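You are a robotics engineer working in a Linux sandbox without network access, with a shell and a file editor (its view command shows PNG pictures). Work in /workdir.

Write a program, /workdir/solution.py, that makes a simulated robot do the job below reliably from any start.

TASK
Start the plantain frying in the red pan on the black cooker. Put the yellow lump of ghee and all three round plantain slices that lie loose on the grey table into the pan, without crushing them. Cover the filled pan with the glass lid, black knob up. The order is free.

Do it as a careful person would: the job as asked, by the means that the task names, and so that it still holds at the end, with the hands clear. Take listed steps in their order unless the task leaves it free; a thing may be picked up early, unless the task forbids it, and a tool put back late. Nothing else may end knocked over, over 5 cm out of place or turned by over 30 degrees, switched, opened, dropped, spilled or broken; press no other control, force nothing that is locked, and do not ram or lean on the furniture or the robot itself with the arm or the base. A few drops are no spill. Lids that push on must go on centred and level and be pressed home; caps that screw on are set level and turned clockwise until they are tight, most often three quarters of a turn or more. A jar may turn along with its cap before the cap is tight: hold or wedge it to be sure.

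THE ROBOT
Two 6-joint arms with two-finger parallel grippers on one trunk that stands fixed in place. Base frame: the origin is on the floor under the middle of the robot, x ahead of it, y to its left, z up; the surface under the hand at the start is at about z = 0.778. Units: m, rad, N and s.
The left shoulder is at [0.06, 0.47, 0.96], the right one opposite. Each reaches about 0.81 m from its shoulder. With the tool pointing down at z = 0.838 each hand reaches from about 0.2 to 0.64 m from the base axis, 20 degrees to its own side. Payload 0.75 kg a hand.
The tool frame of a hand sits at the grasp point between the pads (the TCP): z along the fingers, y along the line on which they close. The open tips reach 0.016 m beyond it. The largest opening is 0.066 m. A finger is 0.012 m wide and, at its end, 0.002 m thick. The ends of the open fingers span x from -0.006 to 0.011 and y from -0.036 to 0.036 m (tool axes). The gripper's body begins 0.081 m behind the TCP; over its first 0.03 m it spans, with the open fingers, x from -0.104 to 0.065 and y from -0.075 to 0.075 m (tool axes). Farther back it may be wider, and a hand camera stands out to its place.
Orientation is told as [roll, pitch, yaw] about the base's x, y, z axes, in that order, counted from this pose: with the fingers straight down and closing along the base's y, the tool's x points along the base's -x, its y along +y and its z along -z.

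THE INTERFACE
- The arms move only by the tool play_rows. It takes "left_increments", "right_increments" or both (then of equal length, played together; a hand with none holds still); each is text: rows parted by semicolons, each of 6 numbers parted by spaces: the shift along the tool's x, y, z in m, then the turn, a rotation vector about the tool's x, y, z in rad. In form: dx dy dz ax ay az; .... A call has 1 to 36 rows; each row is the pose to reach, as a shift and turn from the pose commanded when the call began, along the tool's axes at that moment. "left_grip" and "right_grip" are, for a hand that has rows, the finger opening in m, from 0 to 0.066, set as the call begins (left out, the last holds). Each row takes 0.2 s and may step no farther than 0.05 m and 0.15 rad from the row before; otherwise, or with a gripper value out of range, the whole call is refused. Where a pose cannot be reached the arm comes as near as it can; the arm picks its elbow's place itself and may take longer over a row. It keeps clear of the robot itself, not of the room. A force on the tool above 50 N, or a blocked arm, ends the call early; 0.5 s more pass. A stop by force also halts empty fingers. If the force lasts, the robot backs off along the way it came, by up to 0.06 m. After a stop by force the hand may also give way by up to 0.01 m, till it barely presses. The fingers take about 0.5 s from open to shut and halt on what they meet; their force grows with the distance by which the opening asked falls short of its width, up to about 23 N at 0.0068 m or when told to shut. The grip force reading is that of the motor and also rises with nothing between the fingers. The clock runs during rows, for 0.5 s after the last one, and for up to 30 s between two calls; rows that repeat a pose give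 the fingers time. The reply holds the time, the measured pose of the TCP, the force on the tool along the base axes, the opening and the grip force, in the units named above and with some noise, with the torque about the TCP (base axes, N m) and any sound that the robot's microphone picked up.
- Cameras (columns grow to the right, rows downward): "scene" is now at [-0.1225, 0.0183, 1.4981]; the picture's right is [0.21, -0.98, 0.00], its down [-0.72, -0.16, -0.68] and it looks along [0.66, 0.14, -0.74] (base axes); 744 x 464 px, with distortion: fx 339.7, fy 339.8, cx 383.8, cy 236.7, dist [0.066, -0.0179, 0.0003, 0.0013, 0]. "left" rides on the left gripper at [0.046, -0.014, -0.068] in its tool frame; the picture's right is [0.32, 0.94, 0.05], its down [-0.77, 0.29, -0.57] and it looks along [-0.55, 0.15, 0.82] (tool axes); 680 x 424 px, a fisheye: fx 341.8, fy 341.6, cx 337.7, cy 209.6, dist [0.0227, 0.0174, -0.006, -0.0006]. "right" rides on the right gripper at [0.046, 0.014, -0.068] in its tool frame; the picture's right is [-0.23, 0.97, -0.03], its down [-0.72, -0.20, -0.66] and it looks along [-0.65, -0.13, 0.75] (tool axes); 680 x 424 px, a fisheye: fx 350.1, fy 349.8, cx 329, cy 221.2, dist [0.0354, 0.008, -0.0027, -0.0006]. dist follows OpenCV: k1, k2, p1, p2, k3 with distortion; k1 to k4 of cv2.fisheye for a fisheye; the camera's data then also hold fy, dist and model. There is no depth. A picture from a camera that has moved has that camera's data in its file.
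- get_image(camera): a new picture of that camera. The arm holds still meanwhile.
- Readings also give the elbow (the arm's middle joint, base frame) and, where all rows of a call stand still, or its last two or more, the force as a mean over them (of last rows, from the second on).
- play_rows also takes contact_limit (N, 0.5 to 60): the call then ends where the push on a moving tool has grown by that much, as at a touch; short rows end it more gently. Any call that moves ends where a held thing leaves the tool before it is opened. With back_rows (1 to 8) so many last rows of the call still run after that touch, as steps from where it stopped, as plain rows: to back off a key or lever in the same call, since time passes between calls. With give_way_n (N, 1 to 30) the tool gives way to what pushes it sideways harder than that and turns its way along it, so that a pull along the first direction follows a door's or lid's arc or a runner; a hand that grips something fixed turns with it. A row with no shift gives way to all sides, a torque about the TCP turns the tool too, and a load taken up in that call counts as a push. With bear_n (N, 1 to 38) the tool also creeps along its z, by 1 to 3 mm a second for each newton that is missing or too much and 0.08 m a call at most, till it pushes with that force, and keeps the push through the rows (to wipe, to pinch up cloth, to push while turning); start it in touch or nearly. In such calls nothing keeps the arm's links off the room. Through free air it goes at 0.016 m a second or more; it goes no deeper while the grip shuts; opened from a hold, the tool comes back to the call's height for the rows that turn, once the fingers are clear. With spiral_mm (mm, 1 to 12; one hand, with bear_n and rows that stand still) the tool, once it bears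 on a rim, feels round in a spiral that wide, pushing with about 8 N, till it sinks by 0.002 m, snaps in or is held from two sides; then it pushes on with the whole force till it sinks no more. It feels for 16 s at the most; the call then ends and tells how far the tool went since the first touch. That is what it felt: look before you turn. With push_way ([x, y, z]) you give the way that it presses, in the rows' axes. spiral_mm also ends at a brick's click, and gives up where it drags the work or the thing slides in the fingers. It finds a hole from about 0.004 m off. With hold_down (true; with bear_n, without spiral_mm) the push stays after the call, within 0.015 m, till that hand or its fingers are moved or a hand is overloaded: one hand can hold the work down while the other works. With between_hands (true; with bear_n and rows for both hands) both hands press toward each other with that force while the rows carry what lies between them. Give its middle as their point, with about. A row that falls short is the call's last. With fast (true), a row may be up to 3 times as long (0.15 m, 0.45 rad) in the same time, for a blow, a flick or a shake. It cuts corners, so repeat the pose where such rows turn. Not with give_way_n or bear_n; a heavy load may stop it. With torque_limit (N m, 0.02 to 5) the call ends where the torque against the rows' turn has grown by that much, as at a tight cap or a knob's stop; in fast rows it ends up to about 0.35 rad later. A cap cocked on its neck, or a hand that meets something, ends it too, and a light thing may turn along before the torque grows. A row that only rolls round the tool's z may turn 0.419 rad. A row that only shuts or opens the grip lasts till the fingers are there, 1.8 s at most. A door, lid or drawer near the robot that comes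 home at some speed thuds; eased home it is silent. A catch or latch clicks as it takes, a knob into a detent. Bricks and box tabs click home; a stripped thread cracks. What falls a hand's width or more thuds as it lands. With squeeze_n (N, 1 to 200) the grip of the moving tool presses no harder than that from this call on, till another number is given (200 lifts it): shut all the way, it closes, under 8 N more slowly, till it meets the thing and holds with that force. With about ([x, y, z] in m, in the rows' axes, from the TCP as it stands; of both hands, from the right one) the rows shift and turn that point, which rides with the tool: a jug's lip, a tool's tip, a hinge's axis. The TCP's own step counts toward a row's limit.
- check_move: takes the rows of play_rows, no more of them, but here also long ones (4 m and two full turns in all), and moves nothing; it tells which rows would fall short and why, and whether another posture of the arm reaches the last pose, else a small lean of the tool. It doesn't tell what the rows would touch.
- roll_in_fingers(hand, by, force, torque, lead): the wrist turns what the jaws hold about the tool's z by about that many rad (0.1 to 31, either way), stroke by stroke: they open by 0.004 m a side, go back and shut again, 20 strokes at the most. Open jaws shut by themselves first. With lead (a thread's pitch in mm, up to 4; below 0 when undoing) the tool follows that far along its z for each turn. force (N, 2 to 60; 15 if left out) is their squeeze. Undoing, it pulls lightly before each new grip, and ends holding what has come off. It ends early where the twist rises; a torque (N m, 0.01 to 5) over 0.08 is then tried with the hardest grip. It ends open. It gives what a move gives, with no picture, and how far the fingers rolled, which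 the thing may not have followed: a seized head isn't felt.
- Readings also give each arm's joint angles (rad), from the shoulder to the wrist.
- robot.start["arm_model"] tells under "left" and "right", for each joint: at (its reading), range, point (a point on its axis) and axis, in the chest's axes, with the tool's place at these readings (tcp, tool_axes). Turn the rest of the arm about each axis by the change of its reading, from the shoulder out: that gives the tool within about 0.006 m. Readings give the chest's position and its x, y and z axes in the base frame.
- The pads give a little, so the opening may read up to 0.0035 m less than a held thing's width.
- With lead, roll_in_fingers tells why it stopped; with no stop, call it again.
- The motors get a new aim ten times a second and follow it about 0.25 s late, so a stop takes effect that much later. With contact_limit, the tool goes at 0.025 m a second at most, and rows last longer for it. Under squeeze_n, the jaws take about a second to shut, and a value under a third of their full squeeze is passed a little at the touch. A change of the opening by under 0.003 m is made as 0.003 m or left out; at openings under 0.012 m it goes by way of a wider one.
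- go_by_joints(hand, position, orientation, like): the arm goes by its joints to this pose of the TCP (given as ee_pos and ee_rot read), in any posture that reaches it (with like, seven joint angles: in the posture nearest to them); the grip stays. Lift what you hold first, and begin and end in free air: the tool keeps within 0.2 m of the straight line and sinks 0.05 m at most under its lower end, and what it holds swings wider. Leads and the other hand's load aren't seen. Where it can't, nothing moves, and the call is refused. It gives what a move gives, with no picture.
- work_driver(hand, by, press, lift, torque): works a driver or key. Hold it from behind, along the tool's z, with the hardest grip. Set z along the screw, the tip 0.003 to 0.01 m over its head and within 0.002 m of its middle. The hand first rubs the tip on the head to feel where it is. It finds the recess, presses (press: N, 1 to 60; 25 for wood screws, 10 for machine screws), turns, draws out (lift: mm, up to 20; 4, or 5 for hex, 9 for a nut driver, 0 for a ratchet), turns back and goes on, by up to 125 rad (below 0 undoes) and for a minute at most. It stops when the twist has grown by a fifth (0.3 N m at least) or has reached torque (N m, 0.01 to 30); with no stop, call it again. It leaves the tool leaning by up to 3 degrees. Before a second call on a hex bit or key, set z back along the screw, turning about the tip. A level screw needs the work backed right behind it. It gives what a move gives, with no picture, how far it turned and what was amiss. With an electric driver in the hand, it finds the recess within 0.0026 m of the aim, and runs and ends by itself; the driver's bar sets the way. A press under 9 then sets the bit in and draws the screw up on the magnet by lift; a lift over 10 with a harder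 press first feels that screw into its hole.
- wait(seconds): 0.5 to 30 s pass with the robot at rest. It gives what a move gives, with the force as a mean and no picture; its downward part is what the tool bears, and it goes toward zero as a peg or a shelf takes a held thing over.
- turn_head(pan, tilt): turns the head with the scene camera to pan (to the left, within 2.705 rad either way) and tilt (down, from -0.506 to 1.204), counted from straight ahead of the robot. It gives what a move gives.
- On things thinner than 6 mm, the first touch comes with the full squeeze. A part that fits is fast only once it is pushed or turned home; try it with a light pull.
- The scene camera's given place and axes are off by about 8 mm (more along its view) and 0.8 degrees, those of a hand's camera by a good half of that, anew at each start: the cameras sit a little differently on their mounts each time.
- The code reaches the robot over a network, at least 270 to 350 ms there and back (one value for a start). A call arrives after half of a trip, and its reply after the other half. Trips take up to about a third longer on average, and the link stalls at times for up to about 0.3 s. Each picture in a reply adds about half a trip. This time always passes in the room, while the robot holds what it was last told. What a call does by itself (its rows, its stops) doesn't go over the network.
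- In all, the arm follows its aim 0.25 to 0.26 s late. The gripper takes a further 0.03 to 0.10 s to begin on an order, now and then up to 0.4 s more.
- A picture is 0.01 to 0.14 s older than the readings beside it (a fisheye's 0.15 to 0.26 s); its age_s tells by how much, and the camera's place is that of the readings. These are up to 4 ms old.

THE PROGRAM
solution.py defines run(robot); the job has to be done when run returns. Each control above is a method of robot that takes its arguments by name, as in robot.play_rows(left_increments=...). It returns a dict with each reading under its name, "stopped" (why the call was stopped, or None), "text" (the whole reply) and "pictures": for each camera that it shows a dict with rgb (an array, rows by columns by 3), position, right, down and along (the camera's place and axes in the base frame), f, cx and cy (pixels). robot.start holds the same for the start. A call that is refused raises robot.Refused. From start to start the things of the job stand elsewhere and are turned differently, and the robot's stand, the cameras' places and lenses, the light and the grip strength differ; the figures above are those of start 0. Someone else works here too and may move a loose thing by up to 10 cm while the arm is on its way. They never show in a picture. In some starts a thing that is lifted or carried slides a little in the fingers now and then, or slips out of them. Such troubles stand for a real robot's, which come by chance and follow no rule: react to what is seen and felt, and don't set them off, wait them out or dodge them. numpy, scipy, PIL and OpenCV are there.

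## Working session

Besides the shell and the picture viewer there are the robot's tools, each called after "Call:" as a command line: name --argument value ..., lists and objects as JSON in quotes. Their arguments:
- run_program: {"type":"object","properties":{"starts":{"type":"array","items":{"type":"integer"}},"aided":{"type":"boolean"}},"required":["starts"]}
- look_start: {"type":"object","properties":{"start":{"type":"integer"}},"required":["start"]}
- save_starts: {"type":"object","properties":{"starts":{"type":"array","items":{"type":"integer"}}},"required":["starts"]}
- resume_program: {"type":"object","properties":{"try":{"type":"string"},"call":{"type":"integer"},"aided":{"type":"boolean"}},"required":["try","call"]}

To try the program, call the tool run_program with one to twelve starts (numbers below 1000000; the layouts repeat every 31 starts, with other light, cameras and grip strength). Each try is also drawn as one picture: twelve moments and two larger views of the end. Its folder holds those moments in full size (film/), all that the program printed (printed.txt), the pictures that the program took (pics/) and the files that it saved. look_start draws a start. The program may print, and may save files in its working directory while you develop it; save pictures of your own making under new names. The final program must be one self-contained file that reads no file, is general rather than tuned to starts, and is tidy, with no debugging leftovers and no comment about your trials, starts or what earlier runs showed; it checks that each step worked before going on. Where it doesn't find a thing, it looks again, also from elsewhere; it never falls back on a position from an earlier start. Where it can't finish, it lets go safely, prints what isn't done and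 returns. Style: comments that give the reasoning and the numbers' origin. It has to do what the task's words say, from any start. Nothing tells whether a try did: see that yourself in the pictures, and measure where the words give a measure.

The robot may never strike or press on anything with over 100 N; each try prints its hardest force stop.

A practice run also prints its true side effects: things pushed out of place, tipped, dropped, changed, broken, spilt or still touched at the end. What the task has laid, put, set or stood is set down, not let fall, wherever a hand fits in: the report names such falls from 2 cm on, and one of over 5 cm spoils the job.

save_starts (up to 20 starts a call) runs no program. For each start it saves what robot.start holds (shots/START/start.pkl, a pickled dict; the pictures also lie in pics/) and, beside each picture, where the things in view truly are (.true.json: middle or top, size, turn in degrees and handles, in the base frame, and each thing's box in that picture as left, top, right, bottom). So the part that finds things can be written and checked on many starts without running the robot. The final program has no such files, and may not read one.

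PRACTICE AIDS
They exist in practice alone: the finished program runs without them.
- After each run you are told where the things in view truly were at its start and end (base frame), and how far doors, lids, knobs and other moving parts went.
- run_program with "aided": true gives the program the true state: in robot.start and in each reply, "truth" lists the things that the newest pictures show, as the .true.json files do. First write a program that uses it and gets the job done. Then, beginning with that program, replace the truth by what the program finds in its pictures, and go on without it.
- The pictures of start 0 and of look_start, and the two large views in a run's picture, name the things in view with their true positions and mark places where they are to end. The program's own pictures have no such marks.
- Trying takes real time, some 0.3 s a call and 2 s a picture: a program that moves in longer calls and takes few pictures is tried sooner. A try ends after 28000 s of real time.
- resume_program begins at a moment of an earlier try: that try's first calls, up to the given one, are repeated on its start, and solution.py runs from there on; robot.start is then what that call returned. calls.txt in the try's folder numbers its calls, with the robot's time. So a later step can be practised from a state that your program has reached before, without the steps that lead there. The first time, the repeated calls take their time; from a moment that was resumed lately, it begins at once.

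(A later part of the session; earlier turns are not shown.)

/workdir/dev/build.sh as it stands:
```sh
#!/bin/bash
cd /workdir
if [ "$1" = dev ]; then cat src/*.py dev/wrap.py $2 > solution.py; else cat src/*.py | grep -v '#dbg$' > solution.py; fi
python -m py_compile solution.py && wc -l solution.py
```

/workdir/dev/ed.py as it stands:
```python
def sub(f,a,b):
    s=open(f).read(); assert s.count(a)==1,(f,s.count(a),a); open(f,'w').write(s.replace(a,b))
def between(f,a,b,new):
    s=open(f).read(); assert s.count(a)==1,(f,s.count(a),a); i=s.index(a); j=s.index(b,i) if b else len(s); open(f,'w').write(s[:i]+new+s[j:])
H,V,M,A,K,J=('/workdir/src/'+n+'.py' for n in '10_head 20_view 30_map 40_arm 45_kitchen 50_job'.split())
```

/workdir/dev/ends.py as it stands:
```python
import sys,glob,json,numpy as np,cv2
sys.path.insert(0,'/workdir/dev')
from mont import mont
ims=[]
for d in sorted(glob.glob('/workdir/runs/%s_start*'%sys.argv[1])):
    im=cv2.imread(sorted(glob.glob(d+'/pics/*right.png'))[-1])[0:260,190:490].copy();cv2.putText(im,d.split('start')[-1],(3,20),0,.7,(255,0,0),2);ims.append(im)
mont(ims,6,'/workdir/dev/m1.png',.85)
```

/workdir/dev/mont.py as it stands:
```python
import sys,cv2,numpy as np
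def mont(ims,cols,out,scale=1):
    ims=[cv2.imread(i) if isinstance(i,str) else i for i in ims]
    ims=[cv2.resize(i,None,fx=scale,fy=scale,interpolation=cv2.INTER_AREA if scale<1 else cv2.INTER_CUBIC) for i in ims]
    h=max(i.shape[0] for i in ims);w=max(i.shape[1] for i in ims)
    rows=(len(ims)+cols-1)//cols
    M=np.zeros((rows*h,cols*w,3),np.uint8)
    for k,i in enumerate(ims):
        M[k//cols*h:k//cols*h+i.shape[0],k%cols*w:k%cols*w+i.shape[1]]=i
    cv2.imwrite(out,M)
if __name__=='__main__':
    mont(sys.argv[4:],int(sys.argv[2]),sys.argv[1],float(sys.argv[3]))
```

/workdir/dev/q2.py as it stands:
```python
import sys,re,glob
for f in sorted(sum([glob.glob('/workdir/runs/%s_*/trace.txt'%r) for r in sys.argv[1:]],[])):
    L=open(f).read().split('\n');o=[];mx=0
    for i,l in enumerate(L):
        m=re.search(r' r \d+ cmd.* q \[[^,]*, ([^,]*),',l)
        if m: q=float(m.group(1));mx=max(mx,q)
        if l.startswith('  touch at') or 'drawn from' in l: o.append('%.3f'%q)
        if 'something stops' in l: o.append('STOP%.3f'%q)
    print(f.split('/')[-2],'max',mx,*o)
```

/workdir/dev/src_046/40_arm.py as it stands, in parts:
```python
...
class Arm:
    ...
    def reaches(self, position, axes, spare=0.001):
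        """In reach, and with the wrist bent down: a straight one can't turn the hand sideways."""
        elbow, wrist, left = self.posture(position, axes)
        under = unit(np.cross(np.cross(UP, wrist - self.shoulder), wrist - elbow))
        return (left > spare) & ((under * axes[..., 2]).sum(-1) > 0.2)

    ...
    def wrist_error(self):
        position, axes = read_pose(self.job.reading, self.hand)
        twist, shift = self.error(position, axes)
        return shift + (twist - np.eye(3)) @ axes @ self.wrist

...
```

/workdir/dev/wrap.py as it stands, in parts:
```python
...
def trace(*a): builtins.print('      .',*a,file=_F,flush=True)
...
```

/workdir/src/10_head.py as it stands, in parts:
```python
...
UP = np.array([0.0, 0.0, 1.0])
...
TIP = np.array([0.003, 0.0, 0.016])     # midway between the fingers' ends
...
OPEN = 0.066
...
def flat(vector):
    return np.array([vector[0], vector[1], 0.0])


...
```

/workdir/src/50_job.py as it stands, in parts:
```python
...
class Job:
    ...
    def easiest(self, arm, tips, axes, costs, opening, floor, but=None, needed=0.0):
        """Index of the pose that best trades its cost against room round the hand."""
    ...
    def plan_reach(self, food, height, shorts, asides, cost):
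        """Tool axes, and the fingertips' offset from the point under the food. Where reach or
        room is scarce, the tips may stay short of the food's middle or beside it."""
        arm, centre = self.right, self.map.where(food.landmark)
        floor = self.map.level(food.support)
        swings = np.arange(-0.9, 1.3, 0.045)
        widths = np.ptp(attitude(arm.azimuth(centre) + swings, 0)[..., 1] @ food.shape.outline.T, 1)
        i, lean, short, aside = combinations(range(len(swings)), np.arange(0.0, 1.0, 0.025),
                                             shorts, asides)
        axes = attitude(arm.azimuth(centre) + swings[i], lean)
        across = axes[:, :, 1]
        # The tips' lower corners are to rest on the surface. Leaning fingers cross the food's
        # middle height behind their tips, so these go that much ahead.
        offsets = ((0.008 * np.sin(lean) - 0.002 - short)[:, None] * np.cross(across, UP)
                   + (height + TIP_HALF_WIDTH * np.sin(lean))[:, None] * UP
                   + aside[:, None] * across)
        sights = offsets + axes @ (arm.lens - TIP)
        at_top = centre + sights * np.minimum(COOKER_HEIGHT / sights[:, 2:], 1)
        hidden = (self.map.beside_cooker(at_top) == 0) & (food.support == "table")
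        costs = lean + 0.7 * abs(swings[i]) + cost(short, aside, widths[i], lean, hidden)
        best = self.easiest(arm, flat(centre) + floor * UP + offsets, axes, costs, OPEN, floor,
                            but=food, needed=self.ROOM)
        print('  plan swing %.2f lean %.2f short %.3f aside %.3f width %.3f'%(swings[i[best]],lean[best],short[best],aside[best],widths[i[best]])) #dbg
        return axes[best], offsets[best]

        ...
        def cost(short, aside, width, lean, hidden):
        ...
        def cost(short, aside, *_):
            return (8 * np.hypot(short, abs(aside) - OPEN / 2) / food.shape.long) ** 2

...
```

```bash
cd /workdir/dev && python - <<'E'
from ed import *
sub(J,'''        costs = lean + 0.7 * abs(swings[i]) + cost(short, aside, widths[i], lean, hidden)
        best = self.easiest(arm, flat(centre) + floor * UP + offsets, axes, costs, OPEN, floor,
                            but=food, needed=self.ROOM)
''','''        tips = flat(centre) + floor * UP + offsets
        # In the last 5 mm of reach, the shoulder is so near its stop that it may stall.
        spare = arm.reaches(tips - axes @ TIP - arm.wrist_error(), axes, 0.005)
        costs = (lean + 0.7 * abs(swings[i]) + 0.3 * ~spare
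                 + cost(short, aside, widths[i], lean, hidden))
        best = self.easiest(arm, tips, axes, costs, OPEN, floor, but=food, needed=self.ROOM)
''')
E
cd ..; dev/build.sh dev; python -c "import solution"
```

```text
1823 solution.py
```

Call:
run_program --starts '[201576,911000]' --aided true

```text
start 201576: the program ran to its end; ended at 504 s after 330 calls; force stops 1, the hardest at 50 N; side effects: none; picture: runs/055_start201576/film.png
truly, at the start (base frame, m): ghee lump middle [0.713, -0.159, 0.789]; red kadai pan middle [0.49, -0.024, 0.886], turned -107.0 degrees; plantain slice middle [0.72, -0.239, 0.785]; plantain slice middle [0.703, -0.311, 0.787]; plantain slice middle [0.773, -0.193, 0.786]; glass pan lid middle [0.488, 0.45, 0.811], turned -54.0 degrees; lock key middle [0.39, -0.182, 0.839], slid to -0.0 (shut 0.0, open 0.001); timer key middle [0.415, -0.18, 0.839], slid to -0.0 (shut 0.0, open 0.001); down key middle [0.437, -0.178, 0.839], slid to -0.0 (shut 0.0, open 0.001); induction cooker middle [0.477, -0.019, 0.81], turned 5.0 degrees
truly, at the end (base frame, m): red kadai pan middle [0.49, -0.025, 0.886], turned -106.0 degrees; glass pan lid middle [0.492, -0.026, 0.933], turned -159.0 degrees; socket switch middle [0.389, 0.792, 0.97], turned to 8.0 degrees (shut -8.0, open 8.0); induction cooker cord middle [0.494, 0.441, 0.804]
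truly, parts that move: lock key slides from 0 (shut) to 1 (open) mm: -0 at the start, -0 to -0 on the way, -0 at the end; timer key slides from 0 (shut) to 1 (open) mm: -0 at the start, -0 to -0 on the way, -0 at the end; down key slides from 0 (shut) to 1 (open) mm: -0 at the start, -0 to -0 on the way, -0 at the end; socket switch turns from -8 (shut) to 8 (open) degrees: 8 at the start, 8 to 8 on the way, 8 at the end; up key slides from 0 (shut) to 1 (open) mm: -0 at the start, -0 to -0 on the way, -0 at the end; menu key slides from 0 (shut) to 1 (open) mm: -0 at the start, -0 to -0 on the way, -0 at the end; power key slides from 0 (shut) to 1 (open) mm: -0 at the start, -0 to -0 on the way, -0 at the end; kitchen scale tare button slides from 0 (shut) to 2 (open) mm: -0 at the start, -0 to -0 on the way, -0 at the end
Looking again: something stops the hand above the food.
Looking again: the right arm halted: stopped in row 1 (right hand): the force on the tool passed its limit at 50 N (the readings are from after the stop); the commanded pose is now the measured one.
Looking again: the fingers missed a piece of food.

start 911000: the program ran to its end; ended at 382 s after 248 calls; force stops 0; side effects: none; picture: runs/055_start911000/film.png
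truly, at the start (base frame, m): ghee lump middle [0.671, -0.109, 0.784]; red kadai pan middle [0.456, 0.024, 0.881], turned -179.0 degrees; plantain slice middle [0.662, -0.189, 0.78]; plantain slice middle [0.632, -0.257, 0.782]; plantain slice middle [0.723, -0.154, 0.781]; glass pan lid middle [0.51, 0.547, 0.806], turned 55.0 degrees; lock key middle [0.35, -0.069, 0.835], slid to -0.0 (shut 0.0, open 0.001); timer key middle [0.374, -0.072, 0.835], slid to -0.0 (shut 0.0, open 0.001); down key middle [0.397, -0.075, 0.835], slid to -0.0 (shut 0.0, open 0.001); induction cooker middle [0.467, 0.074, 0.805], turned -6.0 degrees
truly, at the end (base frame, m): red kadai pan middle [0.456, 0.024, 0.881], turned -179.0 degrees; glass pan lid middle [0.457, 0.024, 0.928], turned -43.0 degrees
truly, parts that move: lock key slides from 0 (shut) to 1 (open) mm: -0 at the start, -0 to -0 on the way, -0 at the end; timer key slides from 0 (shut) to 1 (open) mm: -0 at the start, -0 to -0 on the way, -0 at the end; down key slides from 0 (shut) to 1 (open) mm: -0 at the start, -0 to -0 on the way, -0 at the end; up key slides from 0 (shut) to 1 (open) mm: -0 at the start, -0 to -0 on the way, -0 at the end; menu key slides from 0 (shut) to 1 (open) mm: -0 at the start, -0 to -0 on the way, -0 at the end; power key slides from 0 (shut) to 1 (open) mm: -0 at the start, -0 to -0 on the way, -0 at the end; socket switch turns from -8 (shut) to 8 (open) degrees: 8 at the start, 8 to 8 on the way, 8 at the end
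Looking again: the fingers missed a piece of food.
```

```bash
cd /workdir && for s in 201576 911000; do echo == $s; grep -E "plan swing|over the top|hover at|drawn from|gripped|width|Looking|holds" runs/055_start$s/trace.txt | cut -c1-110 | tail -n +15; done; python dev/q2.py 055; grep -B8 -A2 "above the food" runs/055_start201576/trace.txt | cut -c1-170; python dev/ends.py 055
```

```text
== 201576
  plan swing -0.18 lean 0.98 short 0.002 aside -0.033 width 0.036
  width 0.0357 ghee False
  hover at [-0.0051 -0.0001  0.0258] b 3.6
  drawn from [-0.0004 -0.0002 -0.0002] b 5.4
  plan swing 0.36 lean 0.88 short 0.000 aside -0.004 width 0.037
  width 0.0369 ghee False
  hover at [-0.0051 -0.0034  0.0271] b 3.0
  holds: share 0.86 opening 0.0657
  gripped [0.001  0.0015 0.0021] opening 0.0312 b 0.5
  holds: share 0.82 opening 0.0309
  holds: share 0.82 opening 0.0309
  plan swing 0.00 lean 0.62 short 0.002 aside -0.033 width 0.051
  width 0.0513 ghee True
  over the top
  hover at [-0.0036 -0.0008  0.0283] b 2.3
Looking again: something stops the hand above the food.
Looking again: the right arm halted: stopped in row 1 (right hand): the force on the tool passed its limit at 
  plan swing 0.50 lean 0.98 short 0.014 aside -0.033 width 0.045
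  width 0.0452 ghee True
  over the top
  hover at [-0.002  -0.0025  0.0335] b 3.1
  drawn from [0.0006 0.0008 0.001 ] b 2.3
  plan swing 0.59 lean 0.88 short 0.000 aside 0.000 width 0.046
  width 0.0464 ghee True
  hover at [-0.005  -0.0031  0.0283] b 3.0
  holds: share 1.00 opening 0.0660
  gripped [ 0.0023 -0.0002 -0.0002] opening 0.039 b 0.4
  gripped [ 0.0019 -0.0006  0.0001] opening 0.0339 b 1.0
  holds: share 0.16 opening 0.0342
Looking again: the fingers missed a piece of food.
  plan swing 0.86 lean 0.83 short 0.000 aside 0.000 width 0.046
  width 0.0423 ghee True
  hover at [-0.0039 -0.0034  0.0295] b 2.8
  holds: share 1.00 opening 0.0660
  gripped [0.0036 0.0023 0.0021] opening 0.03 b -1.4
  holds: share 0.78 opening 0.0300
  holds: share 0.61 opening 0.0300
  gripped knob [ 0.0003  0.0005 -0.0019] 0.0381 b 2.0
== 911000
  plan swing 0.41 lean 0.90 short 0.000 aside 0.000 width 0.037
  width 0.0362 ghee False
  hover at [-0.0043 -0.0035  0.0282] b 3.6
  holds: share 0.86 opening 0.0658
  gripped [0.0001 0.0035 0.0005] opening 0.0333 b 0.5
  holds: share 0.94 opening 0.0302
  holds: share 0.86 opening 0.0302
  plan swing 0.63 lean 0.90 short 0.002 aside -0.004 width 0.042
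  width 0.0424 ghee True
  hover at [-0.004  -0.0037  0.0277] b 3.1
  holds: share 1.00 opening 0.0661
  gripped [0.002  0.0021 0.0004] opening 0.0365 b 0.3
  gripped [0.0005 0.0026 0.0003] opening 0.0325 b 0.5
  holds: share 0.00 opening 0.0325
Looking again: the fingers missed a piece of food.
  plan swing 0.59 lean 0.93 short 0.002 aside -0.004 width 0.038
  width 0.0386 ghee True
  hover at [-0.0029 -0.0033  0.0278] b 3.6
  holds: share 1.00 opening 0.0658
  gripped [-0.0007  0.0027  0.0003] opening 0.0487 b 0.9
  gripped [0.0009 0.0018 0.0007] opening 0.027 b -1.5
  holds: share 0.98 opening 0.0270
  holds: share 1.00 opening 0.0270
  gripped knob [-0.0004  0.0009 -0.001 ] 0.0386 b 1.9
055_start201576 max 1.19 0.866 0.970 1.164 1.148 STOP1.189 1.168 1.077 1.150
055_start911000 max 1.194 0.824 0.885 1.183 1.194 1.169
  width 0.0513 ghee True
  over the top
      . 237.2 r 6 cmd [ 0.5991 -0.2006  1.0493] err [  3.    1.1 -37.3] [-1.9  3.3 -0.1] b -4.5 w 0.066 0.1 q [0.473, 0.658, 0.0, 0.796, -0.035, 1.29, 0.058] None
      . 239.8 r 9 cmd [ 0.718  -0.1875  1.0314] err [ -1.3   1.8 -10.5] [-0.5  1.4 -0.3] b 3.0 w 0.066 0.0 q [0.407, 0.899, 0.0, 0.489, 0.007, 0.916, -0.014] None
      . 243.0 r 12 cmd [ 0.7196 -0.1867  0.8528] err [ -3.5  -0.6 -11.4] [-0.3  1.3  0.3] b 2.3 w 0.066 0.1 q [0.403, 1.162, 0.0, 0.476, 0.017, 0.883, -0.031] None
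  hover at [-0.0036 -0.0008  0.0283] b 2.3
      . 244.2 r 2 cmd [ 0.723  -0.1861  0.8357] err [-2.1 -0.7 -5.1] [-0.4  0.7 -0.2] b 2.5 w 0.066 0.0 q [0.403, 1.19, 0.0, 0.466, 0.01, 0.843, -0.023] None
      . 245.2 r 1 cmd [ 0.7213 -0.1856  0.8253] err [-1.  -1.6  2.3] [-0.3  0.1 -0.2] b 5.3 w 0.066 0.0 q [0.403, 1.189, 0.0, 0.48, 0.005, 0.834, -0.023] None
Looking again: something stops the hand above the food.
      . 246.4 r 1 cmd [ 0.7259 -0.1966  0.8253] err [-4.3  8.2  1.7] [-0.1  0.1  0.8] b -0.4 w 0.066 0.1 q [0.4, 1.19, 0.0, 0.476, 0.012, 0.833, -0.028] stopped in row 1 
Looking again: the right arm halted: stopped in row 1 (right hand): the force on the tool passed its limit at 50 N (the readings are from after the stop); the commanded p
```

View /workdir/dev/m1.png

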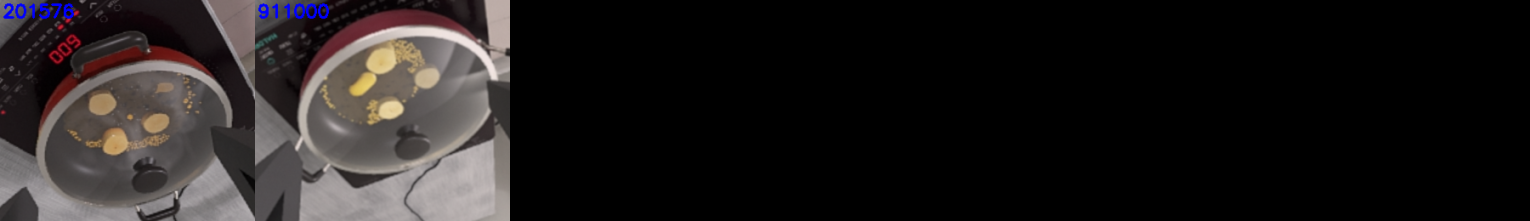

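```bash
cd /workdir; cat > dev/ms.py <<'E'
import pickle,re,sys,cv2
sys.path.insert(0,'/workdir/dev')
from mont import mont
ims=[]
for r in sys.argv[1:]:
    d='/workdir/runs/'+r.replace('_','_start');L=pickle.load(open(d+'/log.pkl','rb'));t=open(d+'/trace.txt').read()
    for m in re.finditer(r'width (\S+) ghee True((?:(?!width \S+ ghee).)*)',t,re.S):
        b=m.group(2)
        if 'gripped [' not in b: continue
        for c in re.findall(r'call (\d+) right',b)[:3]:
            im=cv2.cvtColor(L[int(c)][2]['pictures']['right']['rgb'],cv2.COLOR_RGB2BGR)[0:260,170:510].copy()
            cv2.putText(im,'%s %s %s'%(r,c,'MISS'*('missed' in b)),(3,250),0,.6,(0,255,255),2);ims.append(im)
mont(ims,6,'/workdir/dev/m1.png',.75)
E
python dev/ms.py 055_911000 050_911000 050_201576 055_201576 050_866414 050_564398; grep -B12 "fingers missed" runs/055_start911000/trace.txt | cut -c1-175
```

```text
      . 212.9 r 1 cmd [ 0.6751 -0.1101  0.8162] err [ -3.   -3.  -22.9] [-0.5  1.9 -0.3] b 0.3 w 0.0365 0.8 q [0.375, 1.194, 0.0, 0.719, 0.967, 0.716, -1.412] None
  gripped [0.002  0.0021 0.0004] opening 0.0365 b 0.3
      . 214.6 r 2 cmd [ 0.6757 -0.1099  0.8191] err [ -5.6  -2.3 -26.2] [-0.5  2.6 -0.3] b -0.4 w 0.0299 3.3 q [0.377, 1.189, 0.0, 0.73, 0.969, 0.716, -1.408] None
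      . 216.0 r 1 cmd [ 0.6757 -0.1099  0.8191] err [ -5.   -2.7 -25.9] [-0.5  2.5 -0.3] b 0.5 w 0.0325 0.1 q [0.377, 1.189, 0.0, 0.73, 0.967, 0.714, -1.407] stopped in row 1 
  gripped [0.0005 0.0026 0.0003] opening 0.0325 b 0.5
  [pic 33 call 144 right]
      . 218.7 r 6 cmd [ 0.6767 -0.1102  0.823 ] err [ -6.6  -2.6 -25.8] [-0.9  2.2 -0. ] b -4.7 w 0.0325 0.1 q [0.377, 1.176, 0.0, 0.742, 0.967, 0.712, -1.408] None
      . 220.7 r 6 cmd [ 0.6815 -0.1083  0.8528] err [ -4.2  -1.3 -22.6] [-0.9  1.8  0.1] b -5.3 w 0.0325 0.0 q [0.377, 1.136, 0.0, 0.726, 0.958, 0.719, -1.401] None
  [pic 34 call 147 right]
  holds: share 0.00 opening 0.0325
      . 224.9 r 14 cmd [ 0.7109 -0.1596  0.8526] err [ -3.2   1.6 -12.8] [-0.1  1.1  0.2] b -3.4 w 0.0325 0.1 q [0.298, 1.129, 0.0, 0.726, 0.99, 0.705, -1.435] None
      . 226.1 r 1 cmd [ 0.7109 -0.1596  0.8526] err [ -2.5   1.  -12.7] [-0.2  1.1 -0. ] b -3.8 w 0.0655 0.0 q [0.298, 1.129, 0.0, 0.724, 0.986, 0.702, -1.429] None
Looking again: the fingers missed a piece of food.
```

View /workdir/dev/m1.png

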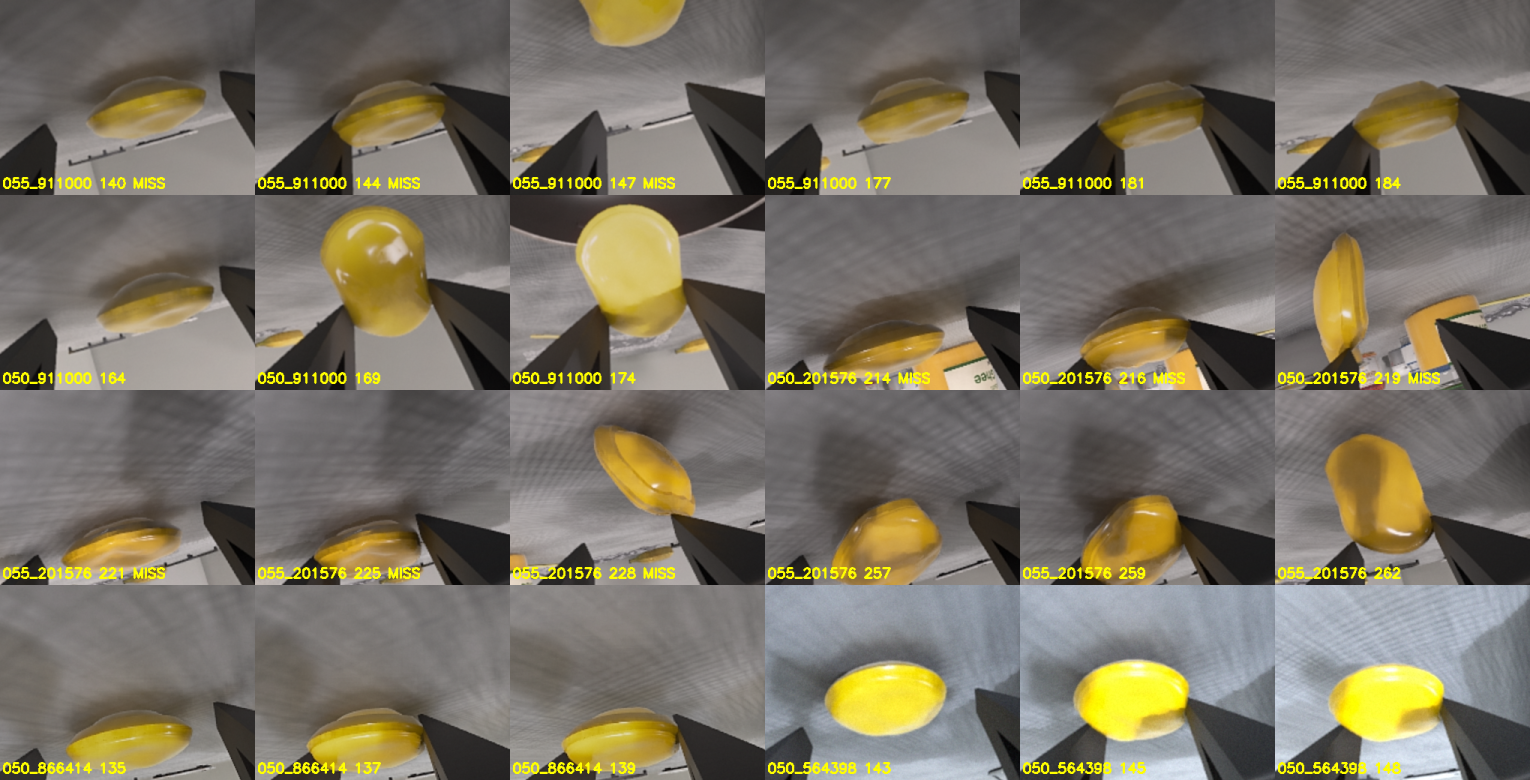

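```bash
cd /workdir && cat dev/build.sh && dev/build.sh && wc -l solution.py && awk 'length>100' solution.py | wc -l && grep -n -i -E "debug|truth|open\(|imwrite|pickle|layout|trial" solution.py | head -20; python -c "import ast;ast.parse(open('solution.py').read())"
```

```text
#!/bin/bash
cd /workdir
if [ "$1" = dev ]; then cat src/*.py dev/wrap.py $2 > solution.py; else cat src/*.py | grep -v '#dbg$' > solution.py; fi
python -m py_compile solution.py && wc -l solution.py
1743 solution.py
1743 solution.py
0
```

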